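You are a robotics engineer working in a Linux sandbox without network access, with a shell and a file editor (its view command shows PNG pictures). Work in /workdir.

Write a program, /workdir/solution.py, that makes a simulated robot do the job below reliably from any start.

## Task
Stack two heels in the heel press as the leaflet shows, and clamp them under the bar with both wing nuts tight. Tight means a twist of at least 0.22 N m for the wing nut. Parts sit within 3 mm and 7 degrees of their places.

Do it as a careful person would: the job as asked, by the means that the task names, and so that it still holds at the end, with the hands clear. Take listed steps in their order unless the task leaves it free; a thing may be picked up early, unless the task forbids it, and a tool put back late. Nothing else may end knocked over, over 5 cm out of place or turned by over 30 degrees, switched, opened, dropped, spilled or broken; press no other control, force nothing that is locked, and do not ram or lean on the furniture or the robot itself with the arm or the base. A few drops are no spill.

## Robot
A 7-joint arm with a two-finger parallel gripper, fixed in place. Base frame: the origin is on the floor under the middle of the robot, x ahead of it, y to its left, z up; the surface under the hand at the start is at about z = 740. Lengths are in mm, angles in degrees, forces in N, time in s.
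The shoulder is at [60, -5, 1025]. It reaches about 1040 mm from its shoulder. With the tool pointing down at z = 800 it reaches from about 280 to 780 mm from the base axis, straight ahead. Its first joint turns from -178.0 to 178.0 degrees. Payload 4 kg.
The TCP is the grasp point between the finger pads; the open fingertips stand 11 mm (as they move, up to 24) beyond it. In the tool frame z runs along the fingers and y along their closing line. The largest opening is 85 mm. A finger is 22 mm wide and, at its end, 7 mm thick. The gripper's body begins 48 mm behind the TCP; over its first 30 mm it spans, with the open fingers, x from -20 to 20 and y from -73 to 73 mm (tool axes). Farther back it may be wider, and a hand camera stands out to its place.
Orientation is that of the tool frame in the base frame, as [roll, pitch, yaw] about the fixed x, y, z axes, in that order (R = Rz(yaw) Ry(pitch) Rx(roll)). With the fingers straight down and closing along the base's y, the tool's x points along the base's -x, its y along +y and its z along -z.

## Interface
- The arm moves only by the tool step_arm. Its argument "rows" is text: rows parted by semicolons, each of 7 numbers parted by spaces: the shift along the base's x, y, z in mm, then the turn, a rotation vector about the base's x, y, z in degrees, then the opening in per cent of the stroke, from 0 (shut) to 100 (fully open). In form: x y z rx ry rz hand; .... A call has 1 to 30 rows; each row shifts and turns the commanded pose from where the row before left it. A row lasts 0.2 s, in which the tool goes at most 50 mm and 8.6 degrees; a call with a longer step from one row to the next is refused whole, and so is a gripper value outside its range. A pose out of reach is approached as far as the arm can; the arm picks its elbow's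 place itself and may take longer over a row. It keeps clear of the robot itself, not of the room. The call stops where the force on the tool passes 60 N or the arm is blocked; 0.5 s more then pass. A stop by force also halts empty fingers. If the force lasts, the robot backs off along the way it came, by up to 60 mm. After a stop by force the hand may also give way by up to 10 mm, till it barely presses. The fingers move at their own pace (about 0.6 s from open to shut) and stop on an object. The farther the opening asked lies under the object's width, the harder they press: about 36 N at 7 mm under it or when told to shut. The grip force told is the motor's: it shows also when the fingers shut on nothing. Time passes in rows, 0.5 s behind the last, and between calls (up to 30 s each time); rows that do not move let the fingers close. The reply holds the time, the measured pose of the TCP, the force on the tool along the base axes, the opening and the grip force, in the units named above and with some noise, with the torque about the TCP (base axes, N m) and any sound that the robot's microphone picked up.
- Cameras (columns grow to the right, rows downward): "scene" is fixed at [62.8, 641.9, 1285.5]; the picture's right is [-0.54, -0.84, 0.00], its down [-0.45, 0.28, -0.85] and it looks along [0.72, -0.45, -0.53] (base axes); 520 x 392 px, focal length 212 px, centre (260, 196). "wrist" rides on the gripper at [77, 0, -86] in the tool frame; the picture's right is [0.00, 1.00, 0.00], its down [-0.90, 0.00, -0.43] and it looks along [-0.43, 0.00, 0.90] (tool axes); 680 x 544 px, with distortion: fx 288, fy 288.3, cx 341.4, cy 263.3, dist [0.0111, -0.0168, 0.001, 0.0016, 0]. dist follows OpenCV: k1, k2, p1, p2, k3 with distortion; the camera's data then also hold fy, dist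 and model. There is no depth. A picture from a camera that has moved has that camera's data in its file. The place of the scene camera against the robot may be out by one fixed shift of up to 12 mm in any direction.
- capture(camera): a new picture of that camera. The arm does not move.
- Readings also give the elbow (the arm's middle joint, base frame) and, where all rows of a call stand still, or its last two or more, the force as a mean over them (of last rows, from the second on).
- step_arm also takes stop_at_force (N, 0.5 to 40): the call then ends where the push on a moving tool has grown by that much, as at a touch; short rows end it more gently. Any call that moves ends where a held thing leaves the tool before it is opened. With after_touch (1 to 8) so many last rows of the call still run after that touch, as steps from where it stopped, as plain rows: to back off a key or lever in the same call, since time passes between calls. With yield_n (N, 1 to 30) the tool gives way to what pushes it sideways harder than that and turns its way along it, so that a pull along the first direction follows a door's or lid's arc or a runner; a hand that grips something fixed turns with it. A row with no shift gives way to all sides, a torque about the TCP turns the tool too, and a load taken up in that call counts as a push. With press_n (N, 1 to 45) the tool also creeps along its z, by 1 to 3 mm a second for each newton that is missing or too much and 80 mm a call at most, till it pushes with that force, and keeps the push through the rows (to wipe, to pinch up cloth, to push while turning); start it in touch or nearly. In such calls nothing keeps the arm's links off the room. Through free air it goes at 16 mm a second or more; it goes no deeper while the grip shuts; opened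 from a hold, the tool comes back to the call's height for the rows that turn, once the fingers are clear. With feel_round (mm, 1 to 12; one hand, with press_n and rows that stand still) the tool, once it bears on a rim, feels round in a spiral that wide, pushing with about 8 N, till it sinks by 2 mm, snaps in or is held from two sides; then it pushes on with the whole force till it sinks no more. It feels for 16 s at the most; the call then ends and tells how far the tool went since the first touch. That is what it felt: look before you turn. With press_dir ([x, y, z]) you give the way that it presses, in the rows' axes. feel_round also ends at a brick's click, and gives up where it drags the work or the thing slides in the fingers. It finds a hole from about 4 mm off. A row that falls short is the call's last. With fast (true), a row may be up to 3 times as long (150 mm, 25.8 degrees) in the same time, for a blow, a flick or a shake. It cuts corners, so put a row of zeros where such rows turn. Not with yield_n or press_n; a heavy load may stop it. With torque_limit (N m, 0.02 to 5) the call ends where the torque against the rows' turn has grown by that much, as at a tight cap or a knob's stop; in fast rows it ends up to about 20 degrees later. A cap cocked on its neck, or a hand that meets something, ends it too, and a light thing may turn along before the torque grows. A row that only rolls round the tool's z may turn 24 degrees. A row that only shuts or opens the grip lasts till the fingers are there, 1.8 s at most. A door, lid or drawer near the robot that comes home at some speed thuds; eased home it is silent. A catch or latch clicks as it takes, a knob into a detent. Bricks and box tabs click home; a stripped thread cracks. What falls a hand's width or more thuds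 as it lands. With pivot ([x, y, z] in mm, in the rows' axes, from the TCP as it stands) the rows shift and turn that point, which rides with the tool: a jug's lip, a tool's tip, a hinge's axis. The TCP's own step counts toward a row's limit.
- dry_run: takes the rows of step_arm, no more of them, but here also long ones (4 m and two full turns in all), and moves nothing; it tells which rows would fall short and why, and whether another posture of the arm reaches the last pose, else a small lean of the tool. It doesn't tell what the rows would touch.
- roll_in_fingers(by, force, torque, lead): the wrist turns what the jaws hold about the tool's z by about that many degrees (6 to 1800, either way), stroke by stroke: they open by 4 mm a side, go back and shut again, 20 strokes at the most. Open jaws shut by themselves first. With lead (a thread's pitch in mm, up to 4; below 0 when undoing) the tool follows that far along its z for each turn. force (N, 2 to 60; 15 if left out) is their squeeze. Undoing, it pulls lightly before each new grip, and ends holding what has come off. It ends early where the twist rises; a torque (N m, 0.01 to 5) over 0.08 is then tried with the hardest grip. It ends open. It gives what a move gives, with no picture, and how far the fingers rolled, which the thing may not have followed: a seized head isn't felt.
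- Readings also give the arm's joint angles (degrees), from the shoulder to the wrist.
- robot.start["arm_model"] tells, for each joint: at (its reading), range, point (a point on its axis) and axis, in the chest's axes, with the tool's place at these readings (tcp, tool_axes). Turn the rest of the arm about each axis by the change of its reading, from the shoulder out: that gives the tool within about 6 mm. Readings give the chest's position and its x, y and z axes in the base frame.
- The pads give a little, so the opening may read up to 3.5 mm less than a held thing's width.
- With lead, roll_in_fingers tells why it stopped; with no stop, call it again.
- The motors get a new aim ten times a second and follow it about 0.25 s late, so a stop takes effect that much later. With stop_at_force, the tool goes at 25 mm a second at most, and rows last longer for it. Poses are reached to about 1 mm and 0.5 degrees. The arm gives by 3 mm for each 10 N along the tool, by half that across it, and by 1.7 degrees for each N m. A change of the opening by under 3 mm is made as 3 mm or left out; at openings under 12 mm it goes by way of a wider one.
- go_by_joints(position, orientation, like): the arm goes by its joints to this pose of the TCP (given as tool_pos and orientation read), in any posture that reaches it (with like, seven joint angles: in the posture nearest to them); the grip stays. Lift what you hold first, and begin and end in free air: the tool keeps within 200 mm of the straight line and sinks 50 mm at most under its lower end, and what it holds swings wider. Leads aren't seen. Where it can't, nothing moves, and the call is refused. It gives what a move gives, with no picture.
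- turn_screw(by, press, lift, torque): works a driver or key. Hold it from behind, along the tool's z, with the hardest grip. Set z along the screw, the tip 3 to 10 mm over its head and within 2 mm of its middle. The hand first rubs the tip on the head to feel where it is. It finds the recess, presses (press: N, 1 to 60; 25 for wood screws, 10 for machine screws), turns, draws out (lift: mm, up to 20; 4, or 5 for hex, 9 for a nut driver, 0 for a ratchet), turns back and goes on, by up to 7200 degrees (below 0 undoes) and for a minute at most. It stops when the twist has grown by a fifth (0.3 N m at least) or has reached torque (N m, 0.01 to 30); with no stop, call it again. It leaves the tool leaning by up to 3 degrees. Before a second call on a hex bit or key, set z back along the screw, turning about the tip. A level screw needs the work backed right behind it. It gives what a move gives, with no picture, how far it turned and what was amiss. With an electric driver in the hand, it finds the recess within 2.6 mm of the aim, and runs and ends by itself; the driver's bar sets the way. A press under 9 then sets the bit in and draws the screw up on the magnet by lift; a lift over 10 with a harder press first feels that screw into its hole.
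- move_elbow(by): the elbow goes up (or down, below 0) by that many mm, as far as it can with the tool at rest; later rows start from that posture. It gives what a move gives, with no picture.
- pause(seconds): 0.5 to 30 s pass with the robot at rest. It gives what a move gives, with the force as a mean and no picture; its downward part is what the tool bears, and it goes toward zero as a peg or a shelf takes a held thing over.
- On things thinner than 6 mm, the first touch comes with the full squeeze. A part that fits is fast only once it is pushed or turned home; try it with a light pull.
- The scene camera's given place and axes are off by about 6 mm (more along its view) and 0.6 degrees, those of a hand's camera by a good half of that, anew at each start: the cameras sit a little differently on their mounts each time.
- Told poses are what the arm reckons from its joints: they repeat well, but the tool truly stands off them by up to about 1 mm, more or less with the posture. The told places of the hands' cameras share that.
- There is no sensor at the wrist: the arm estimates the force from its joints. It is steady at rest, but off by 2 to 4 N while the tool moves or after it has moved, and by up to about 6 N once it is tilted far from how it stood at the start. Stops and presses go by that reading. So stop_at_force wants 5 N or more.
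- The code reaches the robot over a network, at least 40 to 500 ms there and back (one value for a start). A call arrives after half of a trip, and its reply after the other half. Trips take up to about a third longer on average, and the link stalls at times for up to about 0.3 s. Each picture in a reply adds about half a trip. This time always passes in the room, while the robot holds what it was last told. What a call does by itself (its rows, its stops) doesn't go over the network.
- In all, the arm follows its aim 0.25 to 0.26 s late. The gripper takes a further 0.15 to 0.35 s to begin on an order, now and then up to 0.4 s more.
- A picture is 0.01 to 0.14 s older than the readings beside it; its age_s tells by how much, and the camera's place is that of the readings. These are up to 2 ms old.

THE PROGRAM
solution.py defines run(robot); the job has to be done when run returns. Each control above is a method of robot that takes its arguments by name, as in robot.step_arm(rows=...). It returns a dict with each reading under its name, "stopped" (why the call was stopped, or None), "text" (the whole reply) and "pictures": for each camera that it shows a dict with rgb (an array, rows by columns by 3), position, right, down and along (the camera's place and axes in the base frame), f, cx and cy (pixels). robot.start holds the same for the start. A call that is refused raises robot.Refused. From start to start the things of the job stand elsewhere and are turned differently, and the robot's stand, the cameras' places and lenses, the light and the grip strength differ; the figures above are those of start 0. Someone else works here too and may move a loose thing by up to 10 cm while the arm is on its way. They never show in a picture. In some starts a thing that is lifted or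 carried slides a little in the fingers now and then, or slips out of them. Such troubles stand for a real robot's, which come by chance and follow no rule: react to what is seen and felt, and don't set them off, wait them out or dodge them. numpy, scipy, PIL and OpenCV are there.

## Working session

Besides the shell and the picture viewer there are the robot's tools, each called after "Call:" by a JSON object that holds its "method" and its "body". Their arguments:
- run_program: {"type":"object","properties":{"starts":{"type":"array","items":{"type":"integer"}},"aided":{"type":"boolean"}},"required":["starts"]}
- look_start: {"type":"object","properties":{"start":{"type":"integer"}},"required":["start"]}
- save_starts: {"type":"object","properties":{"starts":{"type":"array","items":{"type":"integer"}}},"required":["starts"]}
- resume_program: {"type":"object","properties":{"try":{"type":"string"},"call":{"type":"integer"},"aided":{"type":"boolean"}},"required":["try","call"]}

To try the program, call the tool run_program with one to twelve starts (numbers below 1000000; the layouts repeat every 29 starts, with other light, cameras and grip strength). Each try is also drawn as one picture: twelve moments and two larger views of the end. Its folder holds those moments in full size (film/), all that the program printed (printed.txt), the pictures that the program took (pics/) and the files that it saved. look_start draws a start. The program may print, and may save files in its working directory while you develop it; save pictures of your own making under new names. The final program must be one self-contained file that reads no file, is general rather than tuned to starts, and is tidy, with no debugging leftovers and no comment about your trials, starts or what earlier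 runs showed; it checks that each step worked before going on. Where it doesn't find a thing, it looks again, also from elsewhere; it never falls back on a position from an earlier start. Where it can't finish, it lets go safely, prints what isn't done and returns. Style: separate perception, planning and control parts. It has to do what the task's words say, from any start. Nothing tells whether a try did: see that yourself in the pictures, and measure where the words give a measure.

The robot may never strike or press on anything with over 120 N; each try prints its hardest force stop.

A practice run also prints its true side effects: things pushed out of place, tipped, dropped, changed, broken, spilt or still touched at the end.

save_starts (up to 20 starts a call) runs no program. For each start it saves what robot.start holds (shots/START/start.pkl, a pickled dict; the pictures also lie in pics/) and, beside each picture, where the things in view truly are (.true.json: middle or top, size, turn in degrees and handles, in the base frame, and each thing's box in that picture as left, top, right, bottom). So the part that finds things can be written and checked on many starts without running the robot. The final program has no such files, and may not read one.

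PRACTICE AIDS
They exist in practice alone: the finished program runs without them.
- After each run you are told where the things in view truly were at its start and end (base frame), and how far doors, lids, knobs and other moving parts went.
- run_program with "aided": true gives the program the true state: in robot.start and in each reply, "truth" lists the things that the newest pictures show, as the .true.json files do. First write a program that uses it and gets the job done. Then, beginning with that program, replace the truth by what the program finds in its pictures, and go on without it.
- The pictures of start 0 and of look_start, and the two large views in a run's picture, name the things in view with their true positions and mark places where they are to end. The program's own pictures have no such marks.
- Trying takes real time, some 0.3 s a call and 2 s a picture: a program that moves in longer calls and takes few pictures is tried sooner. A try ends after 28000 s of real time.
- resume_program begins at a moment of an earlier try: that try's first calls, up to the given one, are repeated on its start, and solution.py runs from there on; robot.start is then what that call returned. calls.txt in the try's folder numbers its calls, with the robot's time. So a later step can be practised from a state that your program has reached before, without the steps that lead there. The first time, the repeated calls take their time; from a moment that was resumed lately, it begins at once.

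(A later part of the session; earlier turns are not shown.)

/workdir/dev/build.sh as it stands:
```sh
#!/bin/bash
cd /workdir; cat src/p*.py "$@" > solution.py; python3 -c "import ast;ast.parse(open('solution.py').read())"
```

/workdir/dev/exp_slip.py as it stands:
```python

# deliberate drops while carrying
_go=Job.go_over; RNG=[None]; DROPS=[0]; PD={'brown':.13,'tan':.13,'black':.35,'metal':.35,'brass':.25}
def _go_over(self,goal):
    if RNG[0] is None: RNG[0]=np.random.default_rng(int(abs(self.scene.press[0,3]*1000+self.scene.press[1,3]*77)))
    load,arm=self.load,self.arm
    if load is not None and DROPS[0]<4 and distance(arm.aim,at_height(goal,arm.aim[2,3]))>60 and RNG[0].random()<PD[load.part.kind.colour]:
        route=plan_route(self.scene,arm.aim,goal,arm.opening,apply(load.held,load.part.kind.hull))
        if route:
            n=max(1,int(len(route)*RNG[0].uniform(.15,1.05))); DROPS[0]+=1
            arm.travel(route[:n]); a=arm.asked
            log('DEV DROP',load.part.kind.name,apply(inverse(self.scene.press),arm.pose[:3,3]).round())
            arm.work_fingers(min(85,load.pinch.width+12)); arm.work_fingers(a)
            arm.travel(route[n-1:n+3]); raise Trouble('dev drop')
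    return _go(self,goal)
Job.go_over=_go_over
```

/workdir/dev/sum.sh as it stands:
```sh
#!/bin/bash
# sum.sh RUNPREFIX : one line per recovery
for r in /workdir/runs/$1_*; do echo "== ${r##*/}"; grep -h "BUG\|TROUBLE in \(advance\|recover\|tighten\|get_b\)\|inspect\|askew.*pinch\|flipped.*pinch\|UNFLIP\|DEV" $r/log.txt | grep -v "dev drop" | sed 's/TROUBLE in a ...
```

```bash
cd /workdir && cat src/p2_planning.py
```

```text
# ======================================================================================
# Planning
# ======================================================================================

UPPER_ARM, FOREARM, WRIST_TO_TCP = 420.8, 314.4, 309.5
ROAMING_Z = 1080.0
HOPELESS = 30.0  # The doubt of a grip that cannot do what it is meant for.


def arm_demands(tool):
    """What a tool pose asks of the arm with its elbow up: stretch, joints 1, 2 and 4, the wrist's bend and twist."""
    wrist = apply(tool, (0, 0, -WRIST_TO_TCP)) - SHOULDER
    span = np.linalg.norm(wrist)
    q1 = np.degrees(np.arctan2(wrist[1], wrist[0]))
    q4 = np.arccos(np.clip((span ** 2 - UPPER_ARM ** 2 - FOREARM ** 2) / (2 * UPPER_ARM * FOREARM), -1, 1))
    q2 = np.degrees(np.arccos(wrist[2] / span) - np.arcsin(np.clip(FOREARM * np.sin(q4) / span, -1, 1)))
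    forearm = (turn(z=q1) @ turn(y=q2 + np.degrees(q4)))[:3, 2]
    bend = np.degrees(np.arccos(np.clip(forearm @ tool[:3, 2], -1, 1)))
    return span, q1, q2, np.degrees(q4), bend, wrap(yaw_of(tool @ DOWN) - q1)


def twist_of(tool):
    return arm_demands(tool)[5]


def reachable(tool, slack=0.0):
    span, *_, bend, twist = arm_demands(tool)
    return 295 - slack < span < UPPER_ARM + FOREARM - 14 + slack and bend < 102 + slack and abs(twist) < 150 + slack


def strain(tool):
    """How far a pose is from the arm's easiest: about 1 for a quarter turn of the wrist."""
    span, *_, bend, twist = arm_demands(tool)
    return (twist / 90) ** 2 + (max(0, bend - 60) / 30) ** 2 + (max(0, span - 680) / 40) ** 2


def posture(tool):
    """Joint angles, with the elbow up, for a pose in which the fingers point about downward."""
    _, q1, q2, q4, bend, twist = arm_demands(tool)
    return [q1, q2, 0.0, q4, 0.0, bend, twist]


def between(start, goal, stride=35.0, swing=7.5, laps=0):
    """Poses along a straight line, the last being the goal; laps adds whole turns about the vertical."""
    yaw = wrap(yaw_of(goal) - yaw_of(start)) + 360 * laps
    lean = difference(start, turn(z=-yaw) @ goal)[3:]
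    count = max(1, int(np.ceil(max(distance(start, goal) / stride, (abs(yaw) + np.linalg.norm(lean)) / swing))))
    poses = []
    for share in np.arange(1, count + 1) / count:
        pose = turn(z=share * yaw) @ turn(*(share * lean)) @ start
        pose[:3, 3] = (1 - share) * start[:3, 3] + share * goal[:3, 3]
        poses.append(pose)
    return poses


def azimuth(point):
    return float(np.degrees(np.arctan2(point[1] - SHOULDER[1], point[0] - SHOULDER[0])))


def overlook(point, heading=None, height=ROAMING_Z):
    """A high pose in reach from which the camera looks down on a place on the bench."""
    outward = azimuth(point)
    heading = outward if heading is None else heading
    for back in range(0, 900, 15):
        pose = level(point[0], point[1], 0, outward) @ shift(x=-back)
        pose = tool_pose(apply(level(*pose[:3, 3], heading), (-70, 0, height)), heading, 18)
        if reachable(pose):
            return pose
    return tool_pose(apply(level(*SHOULDER[:2], 0, outward), (450, 0, ROAMING_Z)), outward, 18)


def press_points():
    posts = [((STUD_X, y, 0), 4.0, STUD_HEIGHT) for y in STUD_PLACES]
    posts += [((0, y + hole, 0), 2.0, PIN_HEIGHT) for y in HEEL_PLACES for hole in PIN_HOLES]
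    grid = np.meshgrid(*(np.linspace(-half, half, int(half // 3)) for half in PLATE[1]), 0)
    top = np.stack(grid, -1).reshape(-1, 3)
    walls = [along_polygon(PLATE, 6.0)[0] - (0, 0, z) for z in np.linspace(0, PLATE_HEIGHT, 4)]
    return np.concatenate([top, *walls] + [circle(foot, radius, 6)[0] + (0, 0, z) for foot, radius, height in posts
                                           for z in np.linspace(0, height, 12)])


def leaflet_points():
    half, depth, height = LEAFLET
    along, across = (grid.ravel() for grid in np.meshgrid(np.linspace(0, 2, 39), np.linspace(-half, half, 29)))
    return np.c_[along * depth, across, height * (1 - abs(along - 1))]


class Scene:
    """What is known of the bench: the press, the leaflet, the parts, and points that the bench is known to bear."""

    def __init__(self, press, leaflet):
        self.press, self.leaflet = press, leaflet
        self.floor = press[2, 3] - PLATE_HEIGHT
        self.travel_z = press[2, 3] + STUD_HEIGHT + 45
        self.loose, self.placed, self.failures = [], [], []
        self.footing = apply(press, np.c_[PLATE, np.zeros(4)])[:, :2]
        self.fixed = [(apply(press, press_points()), 0.0)]
        if leaflet is not None:
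            self.fixed.append((apply(leaflet, leaflet_points()), 8.0))

    def add(self, part):
        self.loose.append(part)
        self.footing = np.r_[self.footing, [part.middle[:2]]]

    @property
    def known(self):
        return self.loose + self.placed

    def missing(self):
        """The kinds of which not all parts are accounted for."""
        known = [part.kind for part in self.known]
        return [kind for kind in KINDS if known.count(kind) < sum(step[0] is kind for step in STEPS)]

    def in_sight(self, eye, point, on_bench):
        """Whether a point is on the job's stretch of the bench and not behind the leaflet.

        For a point on the bench itself, neither the press nor what is in it may be in the way.
        """
        x, y, _ = apply(inverse(self.press), point)
        ray = point + np.linspace(0, 1, 80)[:, None] * (eye - point)
        hidden = (np.abs(apply(inverse(self.press), ray)) < (*PLATE[1], 30)).all(1)
        hidden |= mismatch(ray, [self.press[:3, 3]] + [part.middle for part in self.placed]) < 22
        hidden &= on_bench
        if self.leaflet is not None:
            depth, across, z = apply(inverse(self.leaflet), ray).T
            hidden |= (abs(across) < LEAFLET[0]) & (z < LEAFLET[2] * (1 - abs(depth / LEAFLET[1] - 1)))
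        return abs(y) < 570 and abs(x) < 380 and not hidden.any()

    def lies_free(self, part):
        """Whether a part is so far from other things that it cannot be leaning on them."""
        points = self.obstacles([part])
        return mismatch(apply(part.pose, part.kind.hull)[:, :2], points[points[:, 2] < self.floor + 25, :2]).min() > 3.5

    def fences(self):
        """Other people's things may stand to the left and right of the job's; the hand keeps out of there."""
        across = apply(inverse(self.press), np.c_[self.footing, np.zeros(len(self.footing))])[:, 1]
        grid = np.meshgrid(np.arange(-300, 301, 15), (min(across.min(), -400) - 100, max(across.max(), 400) + 100),
                           np.arange(0, 181, 15))
        return apply(self.press, np.stack(grid, -1).reshape(-1, 3))

    def obstacles(self, without=()):
        """Points on things, each with the room to leave around it."""
        groups = self.fixed + [(self.fences(), 8.0)]
        groups += [(apply(part.pose, part.kind.shell), 0.0) for part in self.known if part not in without]
        return np.concatenate([np.c_[points, np.full(len(points), room)] for points, room in groups])

    def place_of(self, kind, side):
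        """Where a part is to end, on the left (0) or the right (1) of the press."""
        if kind is NUT:
            return self.press @ shift(STUD_X, STUD_PLACES[side], STUD_HEIGHT)
        height = sum(layer.thickness for layer in LAYERS[:KINDS.index(kind)])
        return self.press @ (shift(STUD_X, 0, height) if kind is BAR else shift(0, HEEL_PLACES[side], height))


def clearance(tool, opening, obstacles, floor):
    """The least gap between the hand and things, less the room due; only the fingers' ends may come close."""
    boxes = hand_boxes(round(opening))
    room = np.where(boxes[:, 1, 2] > fingertip_z(round(opening)) - 10, 0.0, 4.0)
    drop = np.minimum(boxes[:, 0] * tool[2, :3], boxes[:, 1] * tool[2, :3]).sum(1)
    heights = tool[2, 3] + drop - floor
    least = (heights - room)[(room > 0) | (heights < -1)].min()
    local = apply(inverse(tool), obstacles[:, :3])
    near = (np.abs(local[:, 0] - 25) < 115) & (np.abs(local[:, 1]) < 130) & (local[:, 2] < 60)
    if near.any():
        gaps = np.maximum(boxes[:, 0] - local[near, None], local[near, None] - boxes[:, 1]).clip(0)
        least = min(least, (np.linalg.norm(gaps, axis=2) - room - obstacles[near, 3:]).min())
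    return least


@dataclass
class Grip:
    """The tool's pose for taking a part, how doubtful that grip is, and the opening to come down with.

    The rest is the attitude in which the part can be set down on the bench again.
    """
    part: Part
    pinch: Pinch
    tilt: float
    tool: np.ndarray
    doubt: float
    rest: np.ndarray
    opening: float = STROKE

    @property
    def held(self):
        return inverse(self.tool) @ self.part.pose

    @property
    def manner(self):
        return self.part.kind, self.pinch, self.tilt


def grip_on(part, pinch, tilt, floor):
    """The grip whose pads cover a pinch, with their lowest corner just off the floor.

    A lying nut may have one wing on the floor, so there the corner goes right down, close under the wing tips;
    other pinches of it lie midway across the pads.
    """
    point = apply(part.pose, pinch.point)
    height = point[2] - floor - (-0.5 if part.lying else 6.0 if part.kind is NUT else 0.9)
    sine, cosine = np.sin(np.radians(abs(tilt))), np.cos(np.radians(tilt))
    if not part.lying:
        inset = max(5.0, 11 - abs(tilt) / 5)
    else:
        inset = height / (sine + cosine) if pinch.fits_press else height / max(2 * sine, height / 11)
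    depth = (height - inset * sine) / cosine
    tool = tool_pose(point, yaw_of(part.pose @ pinch.jaws), tilt)
    tool = tool @ shift(np.sign(tilt) * (11 - inset), 0, depth - fingertip_z(pinch.width))
    rest = inverse(level(*part.pose[:2, 3], floor, yaw_of(part.pose))) @ part.pose if part.lying else np.eye(4)
    return Grip(part, pinch, tilt, tool, pinch.doubt + abs(tilt) / 7, rest)


def room_at(scene, obstacles, tool, width):
    """The widest useful opening with which the hand can come down to a pose, and the gap left; or None."""
    if not (reachable(tool) and reachable(at_height(tool, scene.travel_z))):
        return None
    best = None
    for play in (7.0, 4.5, 2.5):
        wide = min(width + 2 * play, STROKE)
        gap = min(clearance(backed(tool, up), opening, obstacles, scene.floor)
                  for up, opening in ((0, wide), (0, width), (12, wide), (40, wide)))
        if gap > 1.2 and (best is None or min(gap, play) > best[1]):
            best = wide, min(gap, play)
        if gap > play:
            break
    return best


# The ways in which the hand can lean when it sets a part down.
ATTITUDES = np.array([turn(x=roll) @ tool_pose((0, 0, 0), 0, tilt)
                      for roll in (0, 40, -40) for tilt in range(-54, 63, 2)])


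def righted(grip):
    """A grip with the rest that brings its part nearest to the right way up, as far as the hand can lean.

    A part that is let go with some lean drops the rest of the way; if the lean is too great, the doubt is too.
    """
    part, poses = grip.part, ATTITUDES @ grip.held
    leans = np.array([part.lean(pose) for pose in poses])
    for index in np.argsort(leans + 25 * np.abs(ATTITUDES[:, 2, 1]) + 3 * ATTITUDES[:, 2, 2]):
        height = -apply(poses[index], part.kind.hull)[:, 2].min()
        tool = raised(ATTITUDES[index], height)
        if min(clearance(tool, grip.pinch.width + play, np.zeros((0, 4)), 0) for play in (0, 14)) > 5:
            share = leans[index] / (39 if part.kind is NUT else 62 if part.kind is BAR else 77)
            doubt = grip.doubt + 10 * share ** 2 + HOPELESS * (share > 1)
            return replace(grip, rest=raised(poses[index], height), doubt=doubt)
    return replace(grip, doubt=np.inf)


def onward_grips(scene, part):
    """Grips with which a part can go straight to the press; if it is the wrong way up, those that can right it."""
    if not part.wrong_way_up:
        return [grip_on(part, pinch, tilt, scene.floor) for pinch in part.kind.pinches if pinch.fits_press
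                for tilt in ((0,) if part.kind is NUT else (0, 10))]
    tilts = (-30, -20, -10, 0, 20, 28, 35, 45, 55) if part.lying else (52, 58)
    grips = [righted(grip_on(part, pinch, tilt, scene.floor)) for pinch in part.kind.pinches[:4] for tilt in tilts]
    return [grip for grip in grips if grip.doubt < HOPELESS]


def deepest_grips(scene, part, pinches):
    """Grips on a part in any attitude: for each pinch that is not too steep, each tilt and each offset, the deepest.

    The fingers can also take a nut's wings level, if they reach down to the lower one.
    """
    own = np.c_[apply(part.pose, part.kind.hull), np.zeros(len(part.kind.hull))]
    obstacles = scene.obstacles([part])
    obstacles = obstacles[np.linalg.norm(obstacles[:, :3] - part.middle, axis=1) < 330]
    rest = shift(*-part.pose[:2, 3], -own[:, 2].min()) @ part.pose
    for pinch, tilt, aside in itertools.product(pinches, (0, 15, -15, 30, -30, 45), (0, 4, -4, 8, -8)):
        jaws = part.pose @ pinch.jaws
        slope = np.degrees(np.arcsin(jaws[2, 1]))
        ways = [(slope, depth) for depth in (9, 7, 5, 3.8, 2) if abs(slope) < 45]
        if part.kind is NUT and 1 < abs(slope) < 25:
            ways.append((0, 7))
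        for roll, depth in ways:
            tool = level(*jaws[:3, 3], yaw_of(jaws)) @ turn(x=roll) @ tool_pose((0, 0, 0), 0, tilt)
            tool = tool @ shift(aside, 0, depth - fingertip_z(pinch.width))
            if (clearance(tool, pinch.width + 5, obstacles, scene.floor) > 1.2
                    and clearance(tool, pinch.width + 12, own, 0) > 1.2):
                doubt = pinch.doubt + (abs(tilt) + abs(slope)) / 10 + max(0, 5 - depth) + abs(aside) / 3
                yield Grip(part, pinch, tilt, tool, doubt, rest)
                break


def askew_grips(scene, part):
    """Grips with which a fallen part can be put on the bench."""
    return [righted(grip) for grip in deepest_grips(scene, part, part.kind.fallen_pinches)]


def rough_grips(scene, part):
    """Level grips across a whole part, in any direction; it turns in the fingers as they shut."""
    pinches = []
    for line in circle((0, 0, 0), 1, 24)[1] @ part.pose[:3, :3]:
        along = (part.kind.hull - part.kind.middle) @ line
        point = part.kind.middle + line * (along.max() + along.min()) / 2
        yaw, roll = np.degrees([np.arctan2(-line[0], line[1]), np.arcsin(line[2])])
        pinches.append(Pinch(tuple(point), yaw, np.ptp(along), np.ptp(along) / 8, roll=roll, rough=True))
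    return list(deepest_grips(scene, part, [pinch for pinch in pinches if pinch.width < STROKE - 12]))


def shifting_grips(scene, part):
    """All grips with which a part can be moved to another place on the bench."""
    pinches = part.kind.pinches + (NUT.lying_pinches if part.lying else [])
    return [grip_on(part, pinch, tilt, scene.floor) for pinch in pinches for tilt in pinch.tilts]


def best_grip(scene, grips, without=()):
    """Of some grips on one part, the surest one that has room; or None."""
    best, best_score = None, -np.inf
    obstacles = scene.obstacles([*(grip.part for grip in grips), *without])
    for grip in grips:
        room = room_at(scene, obstacles, grip.tool, grip.pinch.width)
        if room is not None and reachable(hover_for(scene, grip.tool)):
            score = room[1] - grip.doubt - strain(grip.tool) - 3 * scene.failures.count(grip.manner)
            if score > best_score:
                best, best_score, grip.opening = grip, score, room[0]
    return best


def free_spots(scene, part):
    """Points on the bench among the job's things, the roomiest and handiest first, with the room around each."""
    x, y = (grid.ravel() for grid in np.meshgrid(np.arange(-260, 161, 20), np.arange(-440, 441, 20)))
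    spots = apply(at_height(scene.press, scene.floor), np.c_[x, y, 0 * x])
    footing = cv2.convexHull(scene.footing.astype(np.float32))
    inside = np.array([cv2.pointPolygonTest(footing, spot, True) for spot in spots[:, :2].tolist()])
    room = cKDTree(scene.obstacles([part])[:, :2]).query(spots[:, :2])[0]
    reach = np.linalg.norm(spots[:, :2] - SHOULDER[:2], axis=1)
    usable = (inside > 0) & (room > 40) & (reach > 360) & (reach < 690)
    score = np.minimum(room, 80) + np.minimum(inside, 40) - abs(reach - 520) / 8
    score -= np.linalg.norm(spots - part.middle, axis=1) / 25
    return spots[usable][np.argsort(-score[usable])]


def plan_set_down(scene, part, held, width, rest, avoid=()):
    """Where to set a held part down, resting in a given way, so that it can go on from there.

    Returns the part's pose and the opening for letting go, or None.
    """
    obstacles = scene.obstacles([part])
    tree = cKDTree(obstacles[:, :2])
    for spot in free_spots(scene, part)[:150]:
        if any(np.linalg.norm(spot[:2] - point[:2]) < 110 for point in avoid):
            continue
        options = []
        for yaw in azimuth(spot) + np.arange(0, 360, 30):
            pose = resting(part.kind, rest, spot, yaw, scene.floor)
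            there, tool = Part(part.kind, pose), pose @ inverse(held)
            if not reachable(tool) or tree.query(apply(there.pose, part.kind.hull)[:, :2])[0].min() < 15:
                continue
            room = room_at(scene, obstacles, tool, width)
            if part.kind is not NUT:
                flat = resting(part.kind, np.eye(4), spot, yaw, scene.floor)
                there = Part(part.kind, flat, flipped=part.lean(rest) > 90)
            plain = [grip for grip in onward_grips(scene, there) if there.wrong_way_up or grip.tilt == 0]
            onward = room and room[1] > 4 and best_grip(scene, plain, [part])
            if onward and onward.opening > onward.pinch.width + 8:
                options.append((strain(tool) + strain(onward.tool) + onward.doubt, pose, room[0]))
        if options:
            return min(options, key=lambda option: option[0])[1:]
    return None


def viewpoints(scene, point):
    """Poses from which the camera sees a place closely and from different sides."""
    frame = level(*point, azimuth(point))
    poses = [overlook(apply(frame, (x, y, 0)), azimuth(point), scene.travel_z + 60)
             for x, y in ((30, 95), (30, -95), (-110, -70), (-110, 70))]
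    return [pose for pose in poses if clearance(pose, STROKE, scene.obstacles(), scene.floor) > 5]


def hover_for(scene, tool):
    """A pose at travel height from which the camera has a clear view of what a grip aims at."""
    return at_height(tool @ shift(z=-110), scene.travel_z)


def plan_route(scene, start, goal, opening, load=None):
    """Poses that lead at travel height to above a goal, clear of things and within the joints' ranges.

    The load holds points of what is carried, in the tool frame.
    """
    obstacles = scene.obstacles()
    obstacles = obstacles[obstacles[:, 2] > scene.floor + 30]
    tree = cKDTree(obstacles[:, :3])
    first, last = (at_height(pose, max(pose[2, 3], scene.travel_z)) for pose in (start, goal))

    def passable(poses):
        if not all(reachable(pose, slack=10) for pose in poses):
            return False
        return all(clearance(pose, opening, obstacles, scene.floor) > 0
                   and (load is None or tree.query(apply(pose, load))[0].min() > 6) for pose in poses[1::2])

    def eased(pose, inward, upright):
        point = pose[:3, 3] - apply(turn(z=azimuth(pose[:3, 3])), (inward, 0, 0))
        return tool_pose(point, yaw_of(pose @ DOWN)) if upright else shift(*(point - pose[:3, 3])) @ pose

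    # Turning while tilted would flip the wrist, so the hand straightens up for the way.
    tilted = min(slant_of(first), slant_of(last)) < 163 and np.linalg.norm(difference(first, last)[3:]) > 20
    ways = sorted(itertools.product((0, 60, 130, 200), (0, 60, 130, 200), (1,) if tilted else (0, 1)), key=sum)
    for (ins, outs, upright), bulge, laps in itertools.product(ways, (False, True), (0, 1, -1)):
        a, b = eased(first, ins, upright), eased(last, outs, upright)
        middle = between(a, b, laps=laps)
        if bulge:
            middle = [on_arc(pose, a, b, (index + 1) / len(middle)) for index, pose in enumerate(middle)]
        poses = between(first, a) + middle + between(b, last)
        if passable(poses):
            return between(start, first) + poses
    return None


def on_arc(pose, start, goal, share):
    """A pose of a straight way, pushed out so that its distance from the shoulder changes evenly."""
    radii = [np.linalg.norm(each[:2, 3] - SHOULDER[:2]) for each in (pose, start, goal)]
    outward = (1 - share) * radii[1] + share * radii[2] - radii[0]
    return shift(*apply(turn(z=azimuth(pose[:3, 3])), (outward, 0, 0))) @ pose


def screwed(pose, nut, angle):
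    """A pose after it has followed a nut down its thread by an angle."""
    return shift(*nut[:2, 3], -LEAD * angle / 360) @ turn(z=-angle) @ shift(*-nut[:2, 3]) @ pose


def hub_grip(nut):
    """The tool's pose for turning a nut: the pads take its hub, and their edges drive the wings.

    Of the two such poses, it is the one that leaves the wrist more travel for screwing down.
    """
    point = apply(nut, (0, 0, NUT.LENGTH / 2 + fingertip_z(2 * NUT.RADIUS)))
    return max((tool_pose(point, yaw_of(nut) + yaw) for yaw in (90, -90)), key=lambda pose: wrap(twist_of(pose) + 45))


def moving_grips(scene, part):
    return (askew_grips if part.askew else shifting_grips)(scene, part)


def in_the_way(scene, part):
    """The loose parts that leave no room for the grip which a part would otherwise offer."""
    others = [other for other in scene.loose if other is not part]
    grip = best_grip(scene, moving_grips(scene, part), others)
    return [other for other in others if grip is not None and not room_at(
        scene, scene.obstacles([part] + [each for each in others if each is not other]), grip.tool, grip.pinch.width)]


def next_grip(scene, kind):
    """The grip that brings the job on, and the family that it is of; or None.

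    What has fallen is put on the bench first. A part that cannot go to the press as it lies is moved to a handier
    place; if there is no room for that either, what is in the way is moved, or else the part is gripped roughly.
    """
    fallen = sorted((part for part in scene.loose if part.askew), key=lambda part: -part.middle[2])
    parts = fallen or sorted((part for part in scene.loose if part.kind is kind), key=lambda part: part.wrong_way_up)
    choices = itertools.chain(((part, onward_grips) for part in parts if not part.askew),
                              ((part, moving_grips) for part in parts),
                              ((other, moving_grips) for part in parts for other in in_the_way(scene, part)),
                              ((part, rough_grips) for part in parts))
    for part, family in choices:
        grip = best_grip(scene, family(scene, part))
        if grip is not None:
            return grip, family
    return None
```

```bash
cd /workdir && dev/build.sh dev/hooks.py dev/exp_slip.py && wc -l solution.py
```

```text
2135 solution.py
```

Call:
{"method": "run_program", "body": {"starts": [29,30,32,33,34,42]}}

```text
start 29: the program ran to its end; ended at 1364 s after 580 calls; force stops 0; side effects: none; picture: runs/030_start29/film.png
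truly, at the start (base frame, mm): largest heel lift middle [755.0, 289.0, 744.0], turned -75.0 degrees; large heel lift middle [475.0, -363.0, 744.0], turned 86.0 degrees; medium heel lift middle [691.0, 430.0, 744.0], turned 84.0 degrees; small heel lift middle [613.0, -195.0, 744.0], turned 178.0 degrees; rubber heel tip middle [509.0, 300.0, 744.0], turned 147.0 degrees; largest heel lift middle [680.0, -324.0, 744.0], turned -94.0 degrees; large heel lift middle [729.0, 49.0, 744.0], turned -38.0 degrees; medium heel lift middle [429.0, 87.0, 744.0], turned 110.0 degrees; small heel lift middle [730.0, 194.0, 744.0], turned -107.0 degrees; rubber heel tip middle [438.0, -269.0, 744.0], turned -138.0 degrees; press bar middle [519.0, -21.0, 746.0], turned -91.0 degrees; wing nut middle [564.0, 197.0, 748.0], turned -27.0 degrees; wing nut middle [512.0, -236.0, 748.0], turned 14.0 degrees
truly, at the end (base frame, mm): largest heel lift middle [637.0, -46.0, 760.0], turned -90.0 degrees; large heel lift middle [635.0, -47.0, 769.0], turned 91.0 degrees; medium heel lift middle [633.0, -46.0, 778.0], turned -89.0 degrees; small heel lift middle [631.0, -46.0, 787.0], turned -90.0 degrees; rubber heel tip middle [629.0, 46.0, 795.0], turned -89.0 degrees; largest heel lift middle [637.0, 46.0, 760.0], turned -90.0 degrees; large heel lift middle [635.0, 46.0, 769.0], turned -90.0 degrees; medium heel lift middle [633.0, 46.0, 778.0], turned -90.0 degrees; small heel lift middle [631.0, 46.0, 787.0], turned -89.0 degrees; rubber heel tip middle [629.0, -47.0, 795.0], turned -90.0 degrees; press bar middle [630.0, 0.0, 805.0], turned 90.0 degrees; wing nut middle [630.0, -108.0, 822.0], turned 135.0 degrees; wing nut middle [630.0, 108.0, 822.0], turned -169.0 degrees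; heel leaflet middle [917.0, -10.0, 873.0], turned -90.0 degrees
Trouble: dev drop.
Trouble: dev drop.
Trouble: the arm did not get through (stopped in row 9: the held thing left the tool; the commanded pose is now the measured one).
Trouble: the fingers did not shut on the large heel lift as they should.
Trouble: the arm did not get through (stopped in row 20: the held thing left the tool; the commanded pose is now the measured one).
Trouble: dev drop.
Trouble: dev drop.
Trouble: the arm did not get through (stopped in row 9: the held thing left the tool; the commanded pose is now the measured one).
Trouble: the arm did not get through (stopped in row 12: the held thing left the tool; the commanded pose is now the measured one).
Both heels are clamped, and both wing nuts are tight.

start 30: the program ran to its end; ended at 1357 s after 613 calls; force stops 0; side effects: none; picture: runs/030_start30/film.png
truly, at the start (base frame, mm): largest heel lift middle [394.0, 771.0, 744.0], turned -16.0 degrees; large heel lift middle [649.0, 20.0, 744.0], turned 80.0 degrees; medium heel lift middle [449.0, 674.0, 744.0], turned -27.0 degrees; small heel lift middle [733.0, 55.0, 744.0], turned -38.0 degrees; rubber heel tip middle [191.0, 548.0, 744.0], turned 26.0 degrees; largest heel lift middle [730.0, 205.0, 744.0], turned -42.0 degrees; large heel lift middle [348.0, 271.0, 744.0], turned 171.0 degrees; medium heel lift middle [495.0, 123.0, 744.0], turned 55.0 degrees; small heel lift middle [304.0, 509.0, 744.0], turned 94.0 degrees; rubber heel tip middle [668.0, 152.0, 744.0], turned 58.0 degrees; press bar middle [459.0, 268.0, 746.0], turned 134.0 degrees; wing nut middle [475.0, 553.0, 748.0], turned -52.0 degrees; wing nut middle [364.0,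 410.0, 748.0], turned 164.0 degrees
truly, at the end (base frame, mm): largest heel lift middle [552.0, 347.0, 760.0], turned -45.0 degrees; large heel lift middle [551.0, 346.0, 769.0], turned -45.0 degrees; medium heel lift middle [551.0, 344.0, 778.0], turned -45.0 degrees; small heel lift middle [484.0, 408.0, 787.0], turned -44.0 degrees; rubber heel tip middle [483.0, 407.0, 795.0], turned -44.0 degrees; largest heel lift middle [488.0, 412.0, 760.0], turned -45.0 degrees; large heel lift middle [487.0, 412.0, 769.0], turned -45.0 degrees; medium heel lift middle [486.0, 409.0, 778.0], turned -45.0 degrees; small heel lift middle [550.0, 343.0, 787.0], turned -45.0 degrees; rubber heel tip middle [549.0, 342.0, 795.0], turned -45.0 degrees; press bar middle [516.0, 375.0, 805.0], turned 135.0 degrees; wing nut middle [440.0, 451.0, 822.0], turned -125.0 degrees; wing nut middle [592.0, 299.0, 822.0], turned 169.0 degrees; heel leaflet middle [732.0, 550.0, 873.0], turned -54.0 degrees
Trouble: dev drop.
Trouble: the arm did not get through (stopped in row 6: the held thing left the tool; the commanded pose is now the measured one).
Trouble: the arm did not get through (stopped in row 7: the held thing left the tool; the commanded pose is now the measured one).
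Trouble: the small heel lift has slid in the fingers.
Trouble: dev drop.
Trouble: dev drop.
Trouble: the arm did not get through (stopped in row 14: the held thing left the tool; the commanded pose is now the measured one).
Trouble: dev drop.
Both heels are clamped, and both wing nuts are tight.

start 32: the program ran to its end; ended at 590 s after 258 calls; force stops 0; side effects: none; picture: runs/030_start32/film.png
truly, at the start (base frame, mm): largest heel lift middle [498.0, 337.0, 744.0], turned 72.0 degrees; large heel lift middle [435.0, -140.0, 744.0], turned -24.0 degrees; medium heel lift middle [621.0, 250.0, 744.0], turned 141.0 degrees; small heel lift middle [514.0, -373.0, 744.0], turned 42.0 degrees; rubber heel tip middle [488.0, 231.0, 744.0], turned 141.0 degrees; largest heel lift middle [603.0, -337.0, 744.0], turned -119.0 degrees; large heel lift middle [532.0, 155.0, 744.0], turned 2.0 degrees; medium heel lift middle [436.0, -398.0, 744.0], turned 81.0 degrees; small heel lift middle [427.0, -62.0, 744.0], turned -102.0 degrees; rubber heel tip middle [582.0, -451.0, 744.0], turned 157.0 degrees; press bar middle [670.0, -101.0, 746.0], turned 90.0 degrees; wing nut middle [608.0, 168.0, 748.0], turned -139.0 degrees; wing nut middle [460.0, 7.0, 748.0], turned -14.0 degrees
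truly, at the end (base frame, mm): 
Trouble: dev drop.
Trouble: dev drop.
Trouble: the fingers have no room at the press bar.
Trouble: the fingers have no room at the press bar.
Trouble: the fingers have no room at the press bar.
Trouble: the fingers have no room at the press bar.
Not done: fit the press bar; fit the wing nut on the left; fit the wing nut on the right; tighten the wing nuts.

start 33: the program ran to its end; ended at 1171 s after 524 calls; force stops 0; side effects: none; picture: runs/030_start33/film.png
truly, at the start (base frame, mm): largest heel lift middle [719.0, 361.0, 744.0], turned 20.0 degrees; large heel lift middle [362.0, -269.0, 744.0], turned -6.0 degrees; medium heel lift middle [622.0, 511.0, 744.0], turned -144.0 degrees; small heel lift middle [513.0, -85.0, 744.0], turned 111.0 degrees; rubber heel tip middle [408.0, 364.0, 744.0], turned -2.0 degrees; largest heel lift middle [481.0, -187.0, 744.0], turned -54.0 degrees; large heel lift middle [452.0, 525.0, 744.0], turned -73.0 degrees; medium heel lift middle [402.0, -71.0, 744.0], turned 180.0 degrees; small heel lift middle [511.0, 348.0, 744.0], turned 115.0 degrees; rubber heel tip middle [604.0, -196.0, 744.0], turned 112.0 degrees; press bar middle [382.0, 160.0, 746.0], turned -87.0 degrees; wing nut middle [640.0, 288.0, 748.0], turned -5.0 degrees; wing nut middle [603.0, 155.0, 748.0], turned 144.0 degrees; heel leaflet middle [796.0, -8.0, 873.0], turned -77.0 degrees
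truly, at the end (base frame, mm): largest heel lift middle [537.0, 54.0, 760.0], turned -90.0 degrees; large heel lift middle [534.0, 54.0, 769.0], turned -90.0 degrees; medium heel lift middle [533.0, 146.0, 778.0], turned -89.0 degrees; small heel lift middle [530.0, 54.0, 787.0], turned -88.0 degrees; rubber heel tip middle [529.0, 146.0, 796.0], turned -90.0 degrees; largest heel lift middle [536.0, 146.0, 760.0], turned -90.0 degrees; large heel lift middle [534.0, 146.0, 769.0], turned -89.0 degrees; medium heel lift middle [532.0, 54.0, 778.0], turned -90.0 degrees; small heel lift middle [531.0, 146.0, 787.0], turned -90.0 degrees; rubber heel tip middle [529.0, 54.0, 796.0], turned -90.0 degrees; press bar middle [529.0, 99.0, 805.0], turned 90.0 degrees; wing nut middle [530.0, 208.0, 827.0], turned -15.0 degrees; wing nut middle [593.0, 191.0, 752.0], turned 178.0 degrees; heel leaflet middle [796.0, -8.0, 873.0], turned -77.0 degrees
Trouble: dev drop.
Trouble: dev drop.
Trouble: dev drop.
Trouble: dev drop.
Trouble: the fingers met something beside the press bar.
Trouble: no free spot was found for the wing nut.
Trouble: no free spot was found for the wing nut.
Trouble: the fingers did not shut on the wing nut as they should.
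Trouble: the fingers did not shut on the wing nut as they should.
Trouble: the arm did not get through (stopped in row 3: the held thing left the tool; the commanded pose is now the measured one).
Trouble: the fingers did not shut on the wing nut as they should.
Trouble: the fingers did not shut on the wing nut as they should.
Trouble: the fingers did not shut on the wing nut as they should.
Trouble: the fingers did not shut on the wing nut as they should.
Not done: fit the wing nut on the right; tighten the wing nuts.

start 34: the program ran to its end; ended at 615 s after 245 calls; force stops 0; side effects: none; picture: runs/030_start34/film.png
truly, at the start (base frame, mm): largest heel lift middle [509.0, 99.0, 744.0], turned -74.0 degrees; large heel lift middle [718.0, -68.0, 744.0], turned -176.0 degrees; medium heel lift middle [655.0, 342.0, 744.0], turned 151.0 degrees; small heel lift middle [520.0, -126.0, 744.0], turned -95.0 degrees; rubber heel tip middle [467.0, 216.0, 744.0], turned -176.0 degrees; largest heel lift middle [684.0, -281.0, 744.0], turned -112.0 degrees; large heel lift middle [687.0, 185.0, 744.0], turned -175.0 degrees; medium heel lift middle [735.0, -371.0, 744.0], turned -105.0 degrees; small heel lift middle [796.0, 216.0, 744.0], turned 83.0 degrees; rubber heel tip middle [555.0, -255.0, 744.0], turned 101.0 degrees; press bar middle [430.0, 1.0, 746.0], turned -94.0 degrees; wing nut middle [748.0, 26.0, 748.0], turned 83.0 degrees; wing nut middle [526.0, -55.0, 748.0], turned -42.0 degrees
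truly, at the end (base frame, mm): largest heel lift middle [637.0, -47.0, 760.0], turned -90.0 degrees; large heel lift middle [635.0, -47.0, 769.0], turned 90.0 degrees; medium heel lift middle [633.0, 46.0, 778.0], turned -90.0 degrees; small heel lift middle [631.0, 45.0, 787.0], turned -90.0 degrees; rubber heel tip middle [467.0, 216.0, 744.0], turned -176.0 degrees; largest heel lift middle [637.0, 45.0, 760.0], turned -90.0 degrees; large heel lift middle [635.0, 46.0, 769.0], turned -90.0 degrees; medium heel lift middle [633.0, -46.0, 778.0], turned -90.0 degrees; small heel lift middle [630.0, -46.0, 787.0], turned -91.0 degrees; rubber heel tip middle [555.0, -255.0, 744.0], turned 101.0 degrees; press bar middle [430.0, 1.0, 746.0], turned -94.0 degrees; wing nut middle [748.0, 26.0, 748.0], turned 83.0 degrees; wing nut middle [526.0, -55.0, 748.0], turned -42.0 degrees; heel leaflet middle [891.0, -59.0, 873.0], turned -85.0 degrees
Trouble: dev drop.
Trouble: dev drop.
tion.py", line 1770, in carry_over
    self.go_over(self.load.tool_for(place))
    ~~~~~~~~~~~~^^^^^^^^^^^^^^^^^^^^^^^^^^^
  File "solution.py", line 2133, in _go_over
    arm.travel(route[n-1:n+3]); raise Trouble('dev drop')
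    ~~~~~~~~~~^^^^^^^^^^^^^^^^
  File "solution.py", line 1480, in travel
    self.aim = stepped(self.aim, error / min(self.landings, 12))
                                 ^^^^^
UnboundLocalError: cannot access local variable 'error' where it is not associated with a value

start 42: the program ran to its end; ended at 1414 s after 632 calls; force stops 0; side effects: none; picture: runs/030_start42/film.png
truly, at the start (base frame, mm): largest heel lift middle [674.0, 155.0, 744.0], turned -84.0 degrees; large heel lift middle [587.0, -407.0, 744.0], turned -83.0 degrees; medium heel lift middle [858.0, 276.0, 744.0], turned -25.0 degrees; small heel lift middle [643.0, -305.0, 744.0], turned -141.0 degrees; rubber heel tip middle [573.0, 90.0, 744.0], turned 158.0 degrees; largest heel lift middle [732.0, -348.0, 744.0], turned -57.0 degrees; large heel lift middle [525.0, 278.0, 744.0], turned 148.0 degrees; medium heel lift middle [767.0, -191.0, 744.0], turned 177.0 degrees; small heel lift middle [567.0, 185.0, 744.0], turned 40.0 degrees; rubber heel tip middle [490.0, -227.0, 744.0], turned 10.0 degrees; press bar middle [564.0, -212.0, 746.0], turned 95.0 degrees; wing nut middle [608.0, 319.0, 748.0], turned -20.0 degrees; wing nut middle [483.0, -315.0, 748.0], turned -179.0 degrees
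truly, at the end (base frame, mm): largest heel lift middle [687.0, -4.0, 760.0], turned -90.0 degrees; large heel lift middle [685.0, -5.0, 769.0], turned -90.0 degrees; medium heel lift middle [683.0, -97.0, 778.0], turned -91.0 degrees; small heel lift middle [680.0, -4.0, 787.0], turned -90.0 degrees; rubber heel tip middle [679.0, -4.0, 795.0], turned -90.0 degrees; largest heel lift middle [687.0, -96.0, 760.0], turned -90.0 degrees; large heel lift middle [684.0, -96.0, 769.0], turned -89.0 degrees; medium heel lift middle [683.0, -4.0, 778.0], turned -90.0 degrees; small heel lift middle [680.0, -97.0, 787.0], turned -90.0 degrees; rubber heel tip middle [679.0, -97.0, 795.0], turned -90.0 degrees; press bar middle [679.0, -50.0, 805.0], turned 90.0 degrees; wing nut middle [680.0, 58.0, 822.0], turned -174.0 degrees; wing nut middle [680.0, -158.0, 822.0], turned 124.0 degrees; heel leaflet middle [956.0, -153.0, 873.0], turned -86.0 degrees
Trouble: the arm did not get through (stopped in row 6: the held thing left the tool; the commanded pose is now the measured one).
Trouble: the fingers did not shut on the largest heel lift as they should.
Trouble: the large heel lift has slid in the fingers.
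Trouble: dev drop.
Trouble: the medium heel lift was not made out in the fingers.
Trouble: dev drop.
Trouble: dev drop.
Trouble: dev drop.
Both heels are clamped, and both wing nuts are tight.
```

```bash
cd /workdir && dev/sum.sh 030 1500; cat dev/h.py; cat dev/hooks.py
```

```text
== 030_start29
[32] DEV DROP largest ;[64] DEV DROP largest ;[94] T row 9 SLIP;[105] T NOSHUT large;[136] T row 20 SLIP;[148] inspect large 4 slant 0, , );[188] DEV DROP medium ;[220] DEV DROP small ;[235] inspect small 4 slant 0, askew, );[235] take small slant 0 tilt 0 roll -0 askew;[272] T row 9 SLIP;[380] T row 12 SLIP;

== 030_start30
[32] DEV DROP largest ;[47] T row 6 SLIP;[106] T row 7 SLIP;[210] T the small has slid in the fingers;[243] DEV DROP tip ;[271] take tip slant 0 tilt 58 roll 0 flipped;[277] DEV DROP tip ;[294] T row 14 SLIP;[306] inspect tip 4 slant 68, askew, );[306] take tip slant 68 tilt 0 roll 0 askew;[313] DEV DROP tip ;[328] inspect tip 4 slant 90, askew, );[328] take tip slant 90 tilt -15 roll -2 askew;

== 030_start32
[175] DEV DROP tip ;[210] DEV DROP press bar ;[217] T the fingers have no room at the press bar;[221] T the fingers have no room at the press bar;[233] inspect wing nut 4 None;[239] inspect wing nut 3 None;[241] T the fingers have no room at the press bar;[253] inspect wing nut 4 None;[255] T the fingers have no room at the press bar;

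== 030_start33
[125] DEV DROP small ;[140] inspect small 4 slant 28, askew, );[140] take small slant 28 tilt 0 roll 9 askew;[195] DEV DROP tip ;[212] DEV DROP tip ;[227] inspect tip 4 slant 3, askew, );[227] take tip slant 3 tilt 0 roll -2 askew;[234] DEV DROP tip ;[249] inspect tip 4 slant 42, askew, flipped);[249] take tip slant 42 tilt -15 roll 10 askew flipped;[299] T the fingers met something beside the press bar;[334] T no free spot was found for the wing nut;[394] T no free spot was found for the wing nut;[406] inspect wing nut 4 slant 93, askew, );[406] take wing nut slant 93 tilt 15 roll 3 askew;[411] T NOSHUT wing nut;[424] inspect wing nut 4 slant 93, askew, );[424] take wing nut slant 93 tilt 15 roll 3 askew;[429] T NOSHUT wing nut;[442] inspect wing nut 4 slant 93, askew, );[442] take wing nut slant 93 tilt 15 roll 3 askew;[448] T row 3 SLIP;[461] inspect wing nut 4 slant 92, askew, );[461] take wing nut slant 92 tilt 15 roll 2 askew;[466] T NOSHUT wing nut;[479] inspect wing nut 4 slant 92, askew, );[479] take wing nut slant 92 tilt 15 roll 2 askew;[484] T NOSHUT wing nut;[497] inspect wing nut 4 slant 93, askew, );[497] take wing nut slant 93 tilt 15 roll 3 askew;[502] T NOSHUT wing nut;[515] inspect wing nut 4 slant 92, askew, );[515] take wing nut slant 92 tilt 15 roll 2 askew;[520] T NOSHUT wing nut;

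== 030_start34
[63] DEV DROP large ;[78] inspect large 4 slant 89, askew, );[78] take large slant 89 tilt 0 roll -1 askew;[176] DEV DROP small ;[191] inspect small 4 slant 36, askew, );[191] take small slant 36 tilt 0 roll 6 askew;[243] DEV DROP small ;[245] BUG Traceback (most recent call last):;

== 030_start42
[57] T row 6 SLIP;[69] T NOSHUT largest;[100] T the large has slid in the fingers;[117] DEV DROP large ;[171] T the medium was not made out in the fingers;[188] DEV DROP medium ;[203] inspect medium 4 slant 1, askew, );[203] take medium slant 1 tilt -15 roll -1 askew;[316] DEV DROP tip ;[331] inspect tip 4 slant 33, askew, flipped);[331] take tip slant 33 tilt -15 roll -16 askew flipped;[385] DEV DROP wing nut ;

import pickle,glob,json,time,sys
exec(''.join(open(f).read() for f in sorted(glob.glob('/workdir/src/p*.py'))))
np.set_printoptions(precision=2,suppress=True,linewidth=170)
def truth(i):
    t=json.load(open(f'/workdir/shots/{i}/pics/000_wrist.true.json'))['things']+json.load(open(f'/workdir/shots/{i}/pics/000_scene.true.json'))['things']
    return sorted(set((x['name'],tuple(x['centre']),x['yaw']) for x in t if any(k in x['name'] for k in ('heel','bar','nut'))))
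def survey(i):
    log,P=pickle.load(open(f'/workdir/runs/006_start{i}/views.pkl','rb'))
    return [View(p,T,o,np.eye(4)) for p,T,o in log],P
def startview(i):
    d=pickle.load(open(f'/workdir/shots/{i}/start.pkl','rb'))
    T=shift(*d['tool_pos']); T[:3,:3]=Rotation.from_euler('xyz',d['orientation'],degrees=True).as_matrix()
    return View(d['pictures']['wrist'],T,85,np.eye(4))
def show(rgb,g=130): return (rgb*g).clip(0,255).astype(np.uint8)[...,::-1].copy()
SV=[1,2,3,5,6,8,10,13]
KN={k.name:k for k in KINDS}
def loadfit(f):
    d=pickle.load(open(f,'rb')); d['v']=View(*d['view']); d['k']=KN[d['kind']]; return d
def crop(view,model,poses,size=500,half=None,gain=130,gamma=1.0):
    e=model(apply(inverse(poses[0]),view.eye)); px=view.project(apply(poses[0],e.points))
    c=(px.min(0)+px.max(0))/2; h=half or max(30,(px.max(0)-px.min(0)).max()/2+15); k=size/2/h
    M=np.array([[k,0,size/2-k*c[0]],[0,k,size/2-k*c[1]]])
    im=cv2.warpAffine(((view.rgb.clip(0)**gamma)*gain).clip(0,255).astype(np.uint8)[...,::-1].copy(),M,(size,size),flags=cv2.INTER_CUBIC)
    for pose,col in zip(poses,((0,255,0),(0,0,255),(255,255,0))):
        e=model(apply(inverse(pose),view.eye)); P=apply(pose,e.points)
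        for q,v in zip(view.project(P),view.sees(P)):
            if v: cv2.circle(im,tuple(np.round((k*(q-c)+size/2)*16).astype(int)),14,col,-1,cv2.LINE_AA,4)
    return im
def sheetof(ims,cols,out='/tmp/m.png'):
    ims=list(ims)
    while len(ims)%cols: ims.append(np.zeros_like(ims[0]))
    cv2.imwrite(out,np.vstack([np.hstack(ims[r:r+cols]) for r in range(0,len(ims),cols)]))
_H=open('/workdir/dev/hooks.py').read(); exec(_H[_H.index('class _U('):_H.index('def dump_scene')])
def state(path):
    d=_revive(_U(open(path,'rb')).load(),{}); return d['job'],d['arm']
def drop(f):
    d=_revive(_U(open(f,'rb')).load(),{}); d['V']=[View(*v) for v in d['views']]
    T=[t for tr in d['truth'] if tr for t in (tr['things'] if isinstance(tr,dict) else tr) if t['name']==d['kind'].name]
    known=[p.middle for p in d['scene'].loose+d['scene'].placed if p.kind is d['kind']]
    T=[t for t in T if all(np.linalg.norm(t['centre']-m)>7 for m in known)]
    d['true']=T[-1] if T else None; return d

# ---- dev hooks ----
import pickle,time,traceback,os
np.set_printoptions(precision=2,suppress=True,linewidth=200)
JL=open('joints.txt','w'); LOG=open('log.txt','w'); CALLS=[0]; T0=time.time()
def log(*a): print('[%d]'%CALLS[0],*a,file=LOG,flush=True)
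class Proxy:
    def __init__(s,r): s.r=r; s.start=r.start; s.Refused=r.Refused
    def __getattr__(s,n):
        f=getattr(s.r,n)
        def g(**k):
            CALLS[0]+=1; rep=f(**k)
            if n!='capture': print(CALLS[0],n,rep['tool_pos'],rep['orientation'],rep['joint angles'],rep['elbow'],rep['gripper_width'],rep['clock'],file=JL,flush=True)
            if n=='capture': LASTPIC[0]=rep['pictures'][k['camera']]
            elif rep.get('stopped') or k.get('stop_at_force') or k.get('torque_limit') or k.get('press_n'):
                log('  ',' '.join('%s=%s'%(a[:6],b) for a,b in k.items() if a!='rows'),'pos',rep['tool_pos'],'F',rep['wrist_force'],'T',rep['ft_torque'],'w',rep['gripper_width'],(rep.get('stopped') or '').replace('the force on the tool changed by as much as was asked','touch').split('; the commanded')[0][:120])
            for line in rep.get('text','').split('\n'):
                if any(w in line for w in ('sound','heard','thud','crack','click','microphone')): log('   SOUND',line)
            return rep
        return g
LASTPIC=[None]
def overlay(view,model,pose,name,half=None):
    e=model(apply(inverse(pose),view.eye)); P=apply(pose,e.points); px=view.project(P); vis=view.sees(P)
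    c=(px.min(0)+px.max(0))/2; h=half or max(50,(px.max(0)-px.min(0)).max()/2+25); k=200/h
    M=np.array([[k,0,200-k*c[0]],[0,k,200-k*c[1]]])
    im=cv2.warpAffine((view.rgb*130).clip(0,255).astype(np.uint8)[...,::-1].copy(),M,(400,400),flags=cv2.INTER_CUBIC)
    for q,v in zip(px,vis): cv2.circle(im,tuple(np.round((k*(q-c)+200)*16).astype(int)),12,(0,255,0) if v else (255,0,255),-1,cv2.LINE_AA,4)
    os.makedirs('ov',exist_ok=True); cv2.imwrite('ov/%03d_%s.png'%(CALLS[0],name),im)
_look=Arm.look
def look(self):
    v=_look(self); v.saved=(LASTPIC[0],v.tool.copy(),self.opening,self.mount.copy()); return v
Arm.look=look
def keep(view,name,**k):
    os.makedirs('fits',exist_ok=True); pickle.dump(dict(view=view.saved,**k),open('fits/%03d_%s.pkl'%(CALLS[0],name),'wb'))
_fit_held=fit_held
def fit_held(view,kind,expected,pinch,*a):
    f=_fit_held(view,kind,expected,pinch,*a); T=inverse(view.tool)
    log('held',kind.name,'sup %.2f seen %.2f'%(f.support,f.seen),'moved',difference(T@expected@shift(*pinch.point),T@f.pose@shift(*pinch.point)),'w',view.opening)
    overlay(view,kind.edges,f.pose,'held'); keep(view,'held',kind=kind.name,expected=expected,pinch=vars(pinch),pose=f.pose); return f
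class _P(pickle.Pickler):
    def persistent_id(s,o): return o.name if any(o is k for k in KINDS) else None
    def reducer_override(s,o):
        if type(o).__name__ in ('Scene','Part','Load','Pinch','Screwing') : return (dict,(),None,None,iter([('__c',type(o).__name__)]+list(vars(o).items())))
        return NotImplemented
class _U(pickle.Unpickler):
    def persistent_load(s,n): return {k.name:k for k in KINDS}[n]
def _revive(o,memo):
    if isinstance(o,dict) and '__c' in o:
        if id(o) not in memo:
            c=globals()[o['__c']]; r=memo[id(o)]=c.__new__(c); r.__dict__.update({k:_revive(v,memo) for k,v in o.items() if k!='__c'})
        return memo[id(o)]
    if isinstance(o,dict): return {k:_revive(v,memo) for k,v in o.items()}
    if isinstance(o,list): return [_revive(v,memo) for v in o]
    return o
def dump_scene(job):
    os.makedirs('state',exist_ok=True)
    _P(open('state/%d.pkl'%CALLS[0],'wb')).dump(dict(job={k:v for k,v in vars(job).items() if k not in('robot','arm')},arm={k:v for k,v in vars(job.arm).items() if k not in('robot','reply')}))
def load_scene(job,path):
    d=_revive(_U(open(path,'rb')).load(),{}); job.__dict__.update(d['job']); job.arm.__dict__.update(d['arm'])
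    CALLS[0]=int(os.path.basename(path)[:-4])
def _wrap(name,before=None,after=None):
    f=getattr(Job,name)
    def g(self,*a,**k):
        if before: before(self,*a,**k)
        try: r=f(self,*a,**k)
        except Trouble as e: log('TROUBLE in',name,e); raise
        except Exception: log('BUG',traceback.format_exc()); raise
        if after: after(self,r,*a,**k)
        return r
    setattr(Job,name,g)
_wrap('advance',lambda j,k,s:(log('=== advance',k.name,s,'clock',j.arm.reply['clock'],'real %.0f'%(time.time()-T0),'joints',j.arm.joints.round()),dump_scene(j)))
_wrap('take',lambda j,g:log('take',g.part.kind.name,g.part.middle,'slant %.0f'%slant_of(g.part.pose),'tilt',g.tilt,'roll %.0f'%np.degrees(np.arcsin(g.tool[2,1])),'askew'*g.part.askew,'flipped'*g.part.flipped,'pinch',round(g.pinch.yaw),round(g.pinch.width,1),'open',round(g.opening,1)))
_wrap('search',lambda j,p:log('search',np.round(p),'missing',[k.name for k in j.scene.missing()]),lambda j,r,*a:log('parts',' '.join('%s%s'%(p.kind.name.split()[0],p.middle[:2].round().astype(int).tolist()) for p in j.scene.loose)))
_wrap('recover',lambda j:(log('RECOVER',j.arm.opening,j.arm.asked,j.load is not None),dump_scene(j)))
_wrap('set_down',lambda j:(dump_scene(j),log('set down slant %.0f'%slant_of(j.load.rest),'tool slant %.0f'%(180-slant_of(j.load.tool_for(j.load.rest))))))
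_wrap('get_bearings'); _wrap('right_wrist',lambda j:log('UNFLIP')); _wrap('start_nut',lambda j,r:dump_scene(j)); _wrap('tighten',lambda j:(log('=== tighten'),dump_scene(j)),lambda j,r:dump_scene(j))
_wrap('turn_nut',None,lambda j,r,n,*a,**k:log('turn',[m is n for m in j.scene.placed].index(True)-11,a,'z %.2f'%n.pose[2,3],r))
_find_again=find_again
def find_again(view,part,*a):
    r=_find_again(view,part,*a); kind=part.kind; who=traceback.extract_stack(limit=3)[0].name
    if who=='aim' or r is None:
        log('rest',who,kind.name,'GONE %s'%part.middle if r is None else 'moved %s'%difference(part.pose@shift(*kind.middle),r@shift(*kind.middle)))
        overlay(view,kind.edges,part.pose if r is None else r,'rest'); keep(view,'rest',kind=kind.name,expected=part.pose,pose=r)
    return r
_fit_stacked=fit_stacked
def fit_stacked(view,part):
    f=_fit_stacked(view,part); kind=part.kind
    log('stacked',kind.name,'sup %.2f seen %.2f'%(f.support,f.seen),'moved',difference(part.pose,f.pose))
    overlay(view,kind.edges,f.pose,'stack'); keep(view,'stack',kind=kind.name,expected=part.pose,pose=f.pose); return f
_note=Job.note_parts
def note_parts(self,view):
    r=_note(self,view); VIEWS.append(view.saved); pickle.dump(VIEWS,open('views.pkl','wb')); return r
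Job.note_parts=note_parts; VIEWS=[]
_ff=find_fallen
def find_fallen(views,kinds,near,known,floor):
    p=_ff(views,kinds,near,known,floor)
    log('inspect',kinds[0].name,np.round(near),len(views),p and (p.middle,'slant %.0f'%slant_of(p.pose),'askew'*p.askew,'flipped'*p.flipped))
    _P(open('fits/%03d_fallen.pk'%CALLS[0],'wb')).dump(dict(views=[v.saved for v in views],kinds=kinds,near=near,known=known,floor=floor,part=p))
    if p: overlay(views[0],p.kind.edges_askew,p.pose,'fallen')
    return p
os.makedirs('fits',exist_ok=True)
_run=run
def resumed(robot,path):
    robot=Proxy(robot); st=dict(robot.start); st['pictures']=pickle.load(open('/workdir/shots/0/start.pkl','rb'))['pictures']; robot.start=st
    job=Job(robot); load_scene(job,path); return job
def run(robot):
    try: _run(Proxy(robot))
    except Exception: log(traceback.format_exc()); print(traceback.format_exc()[-500:])
```

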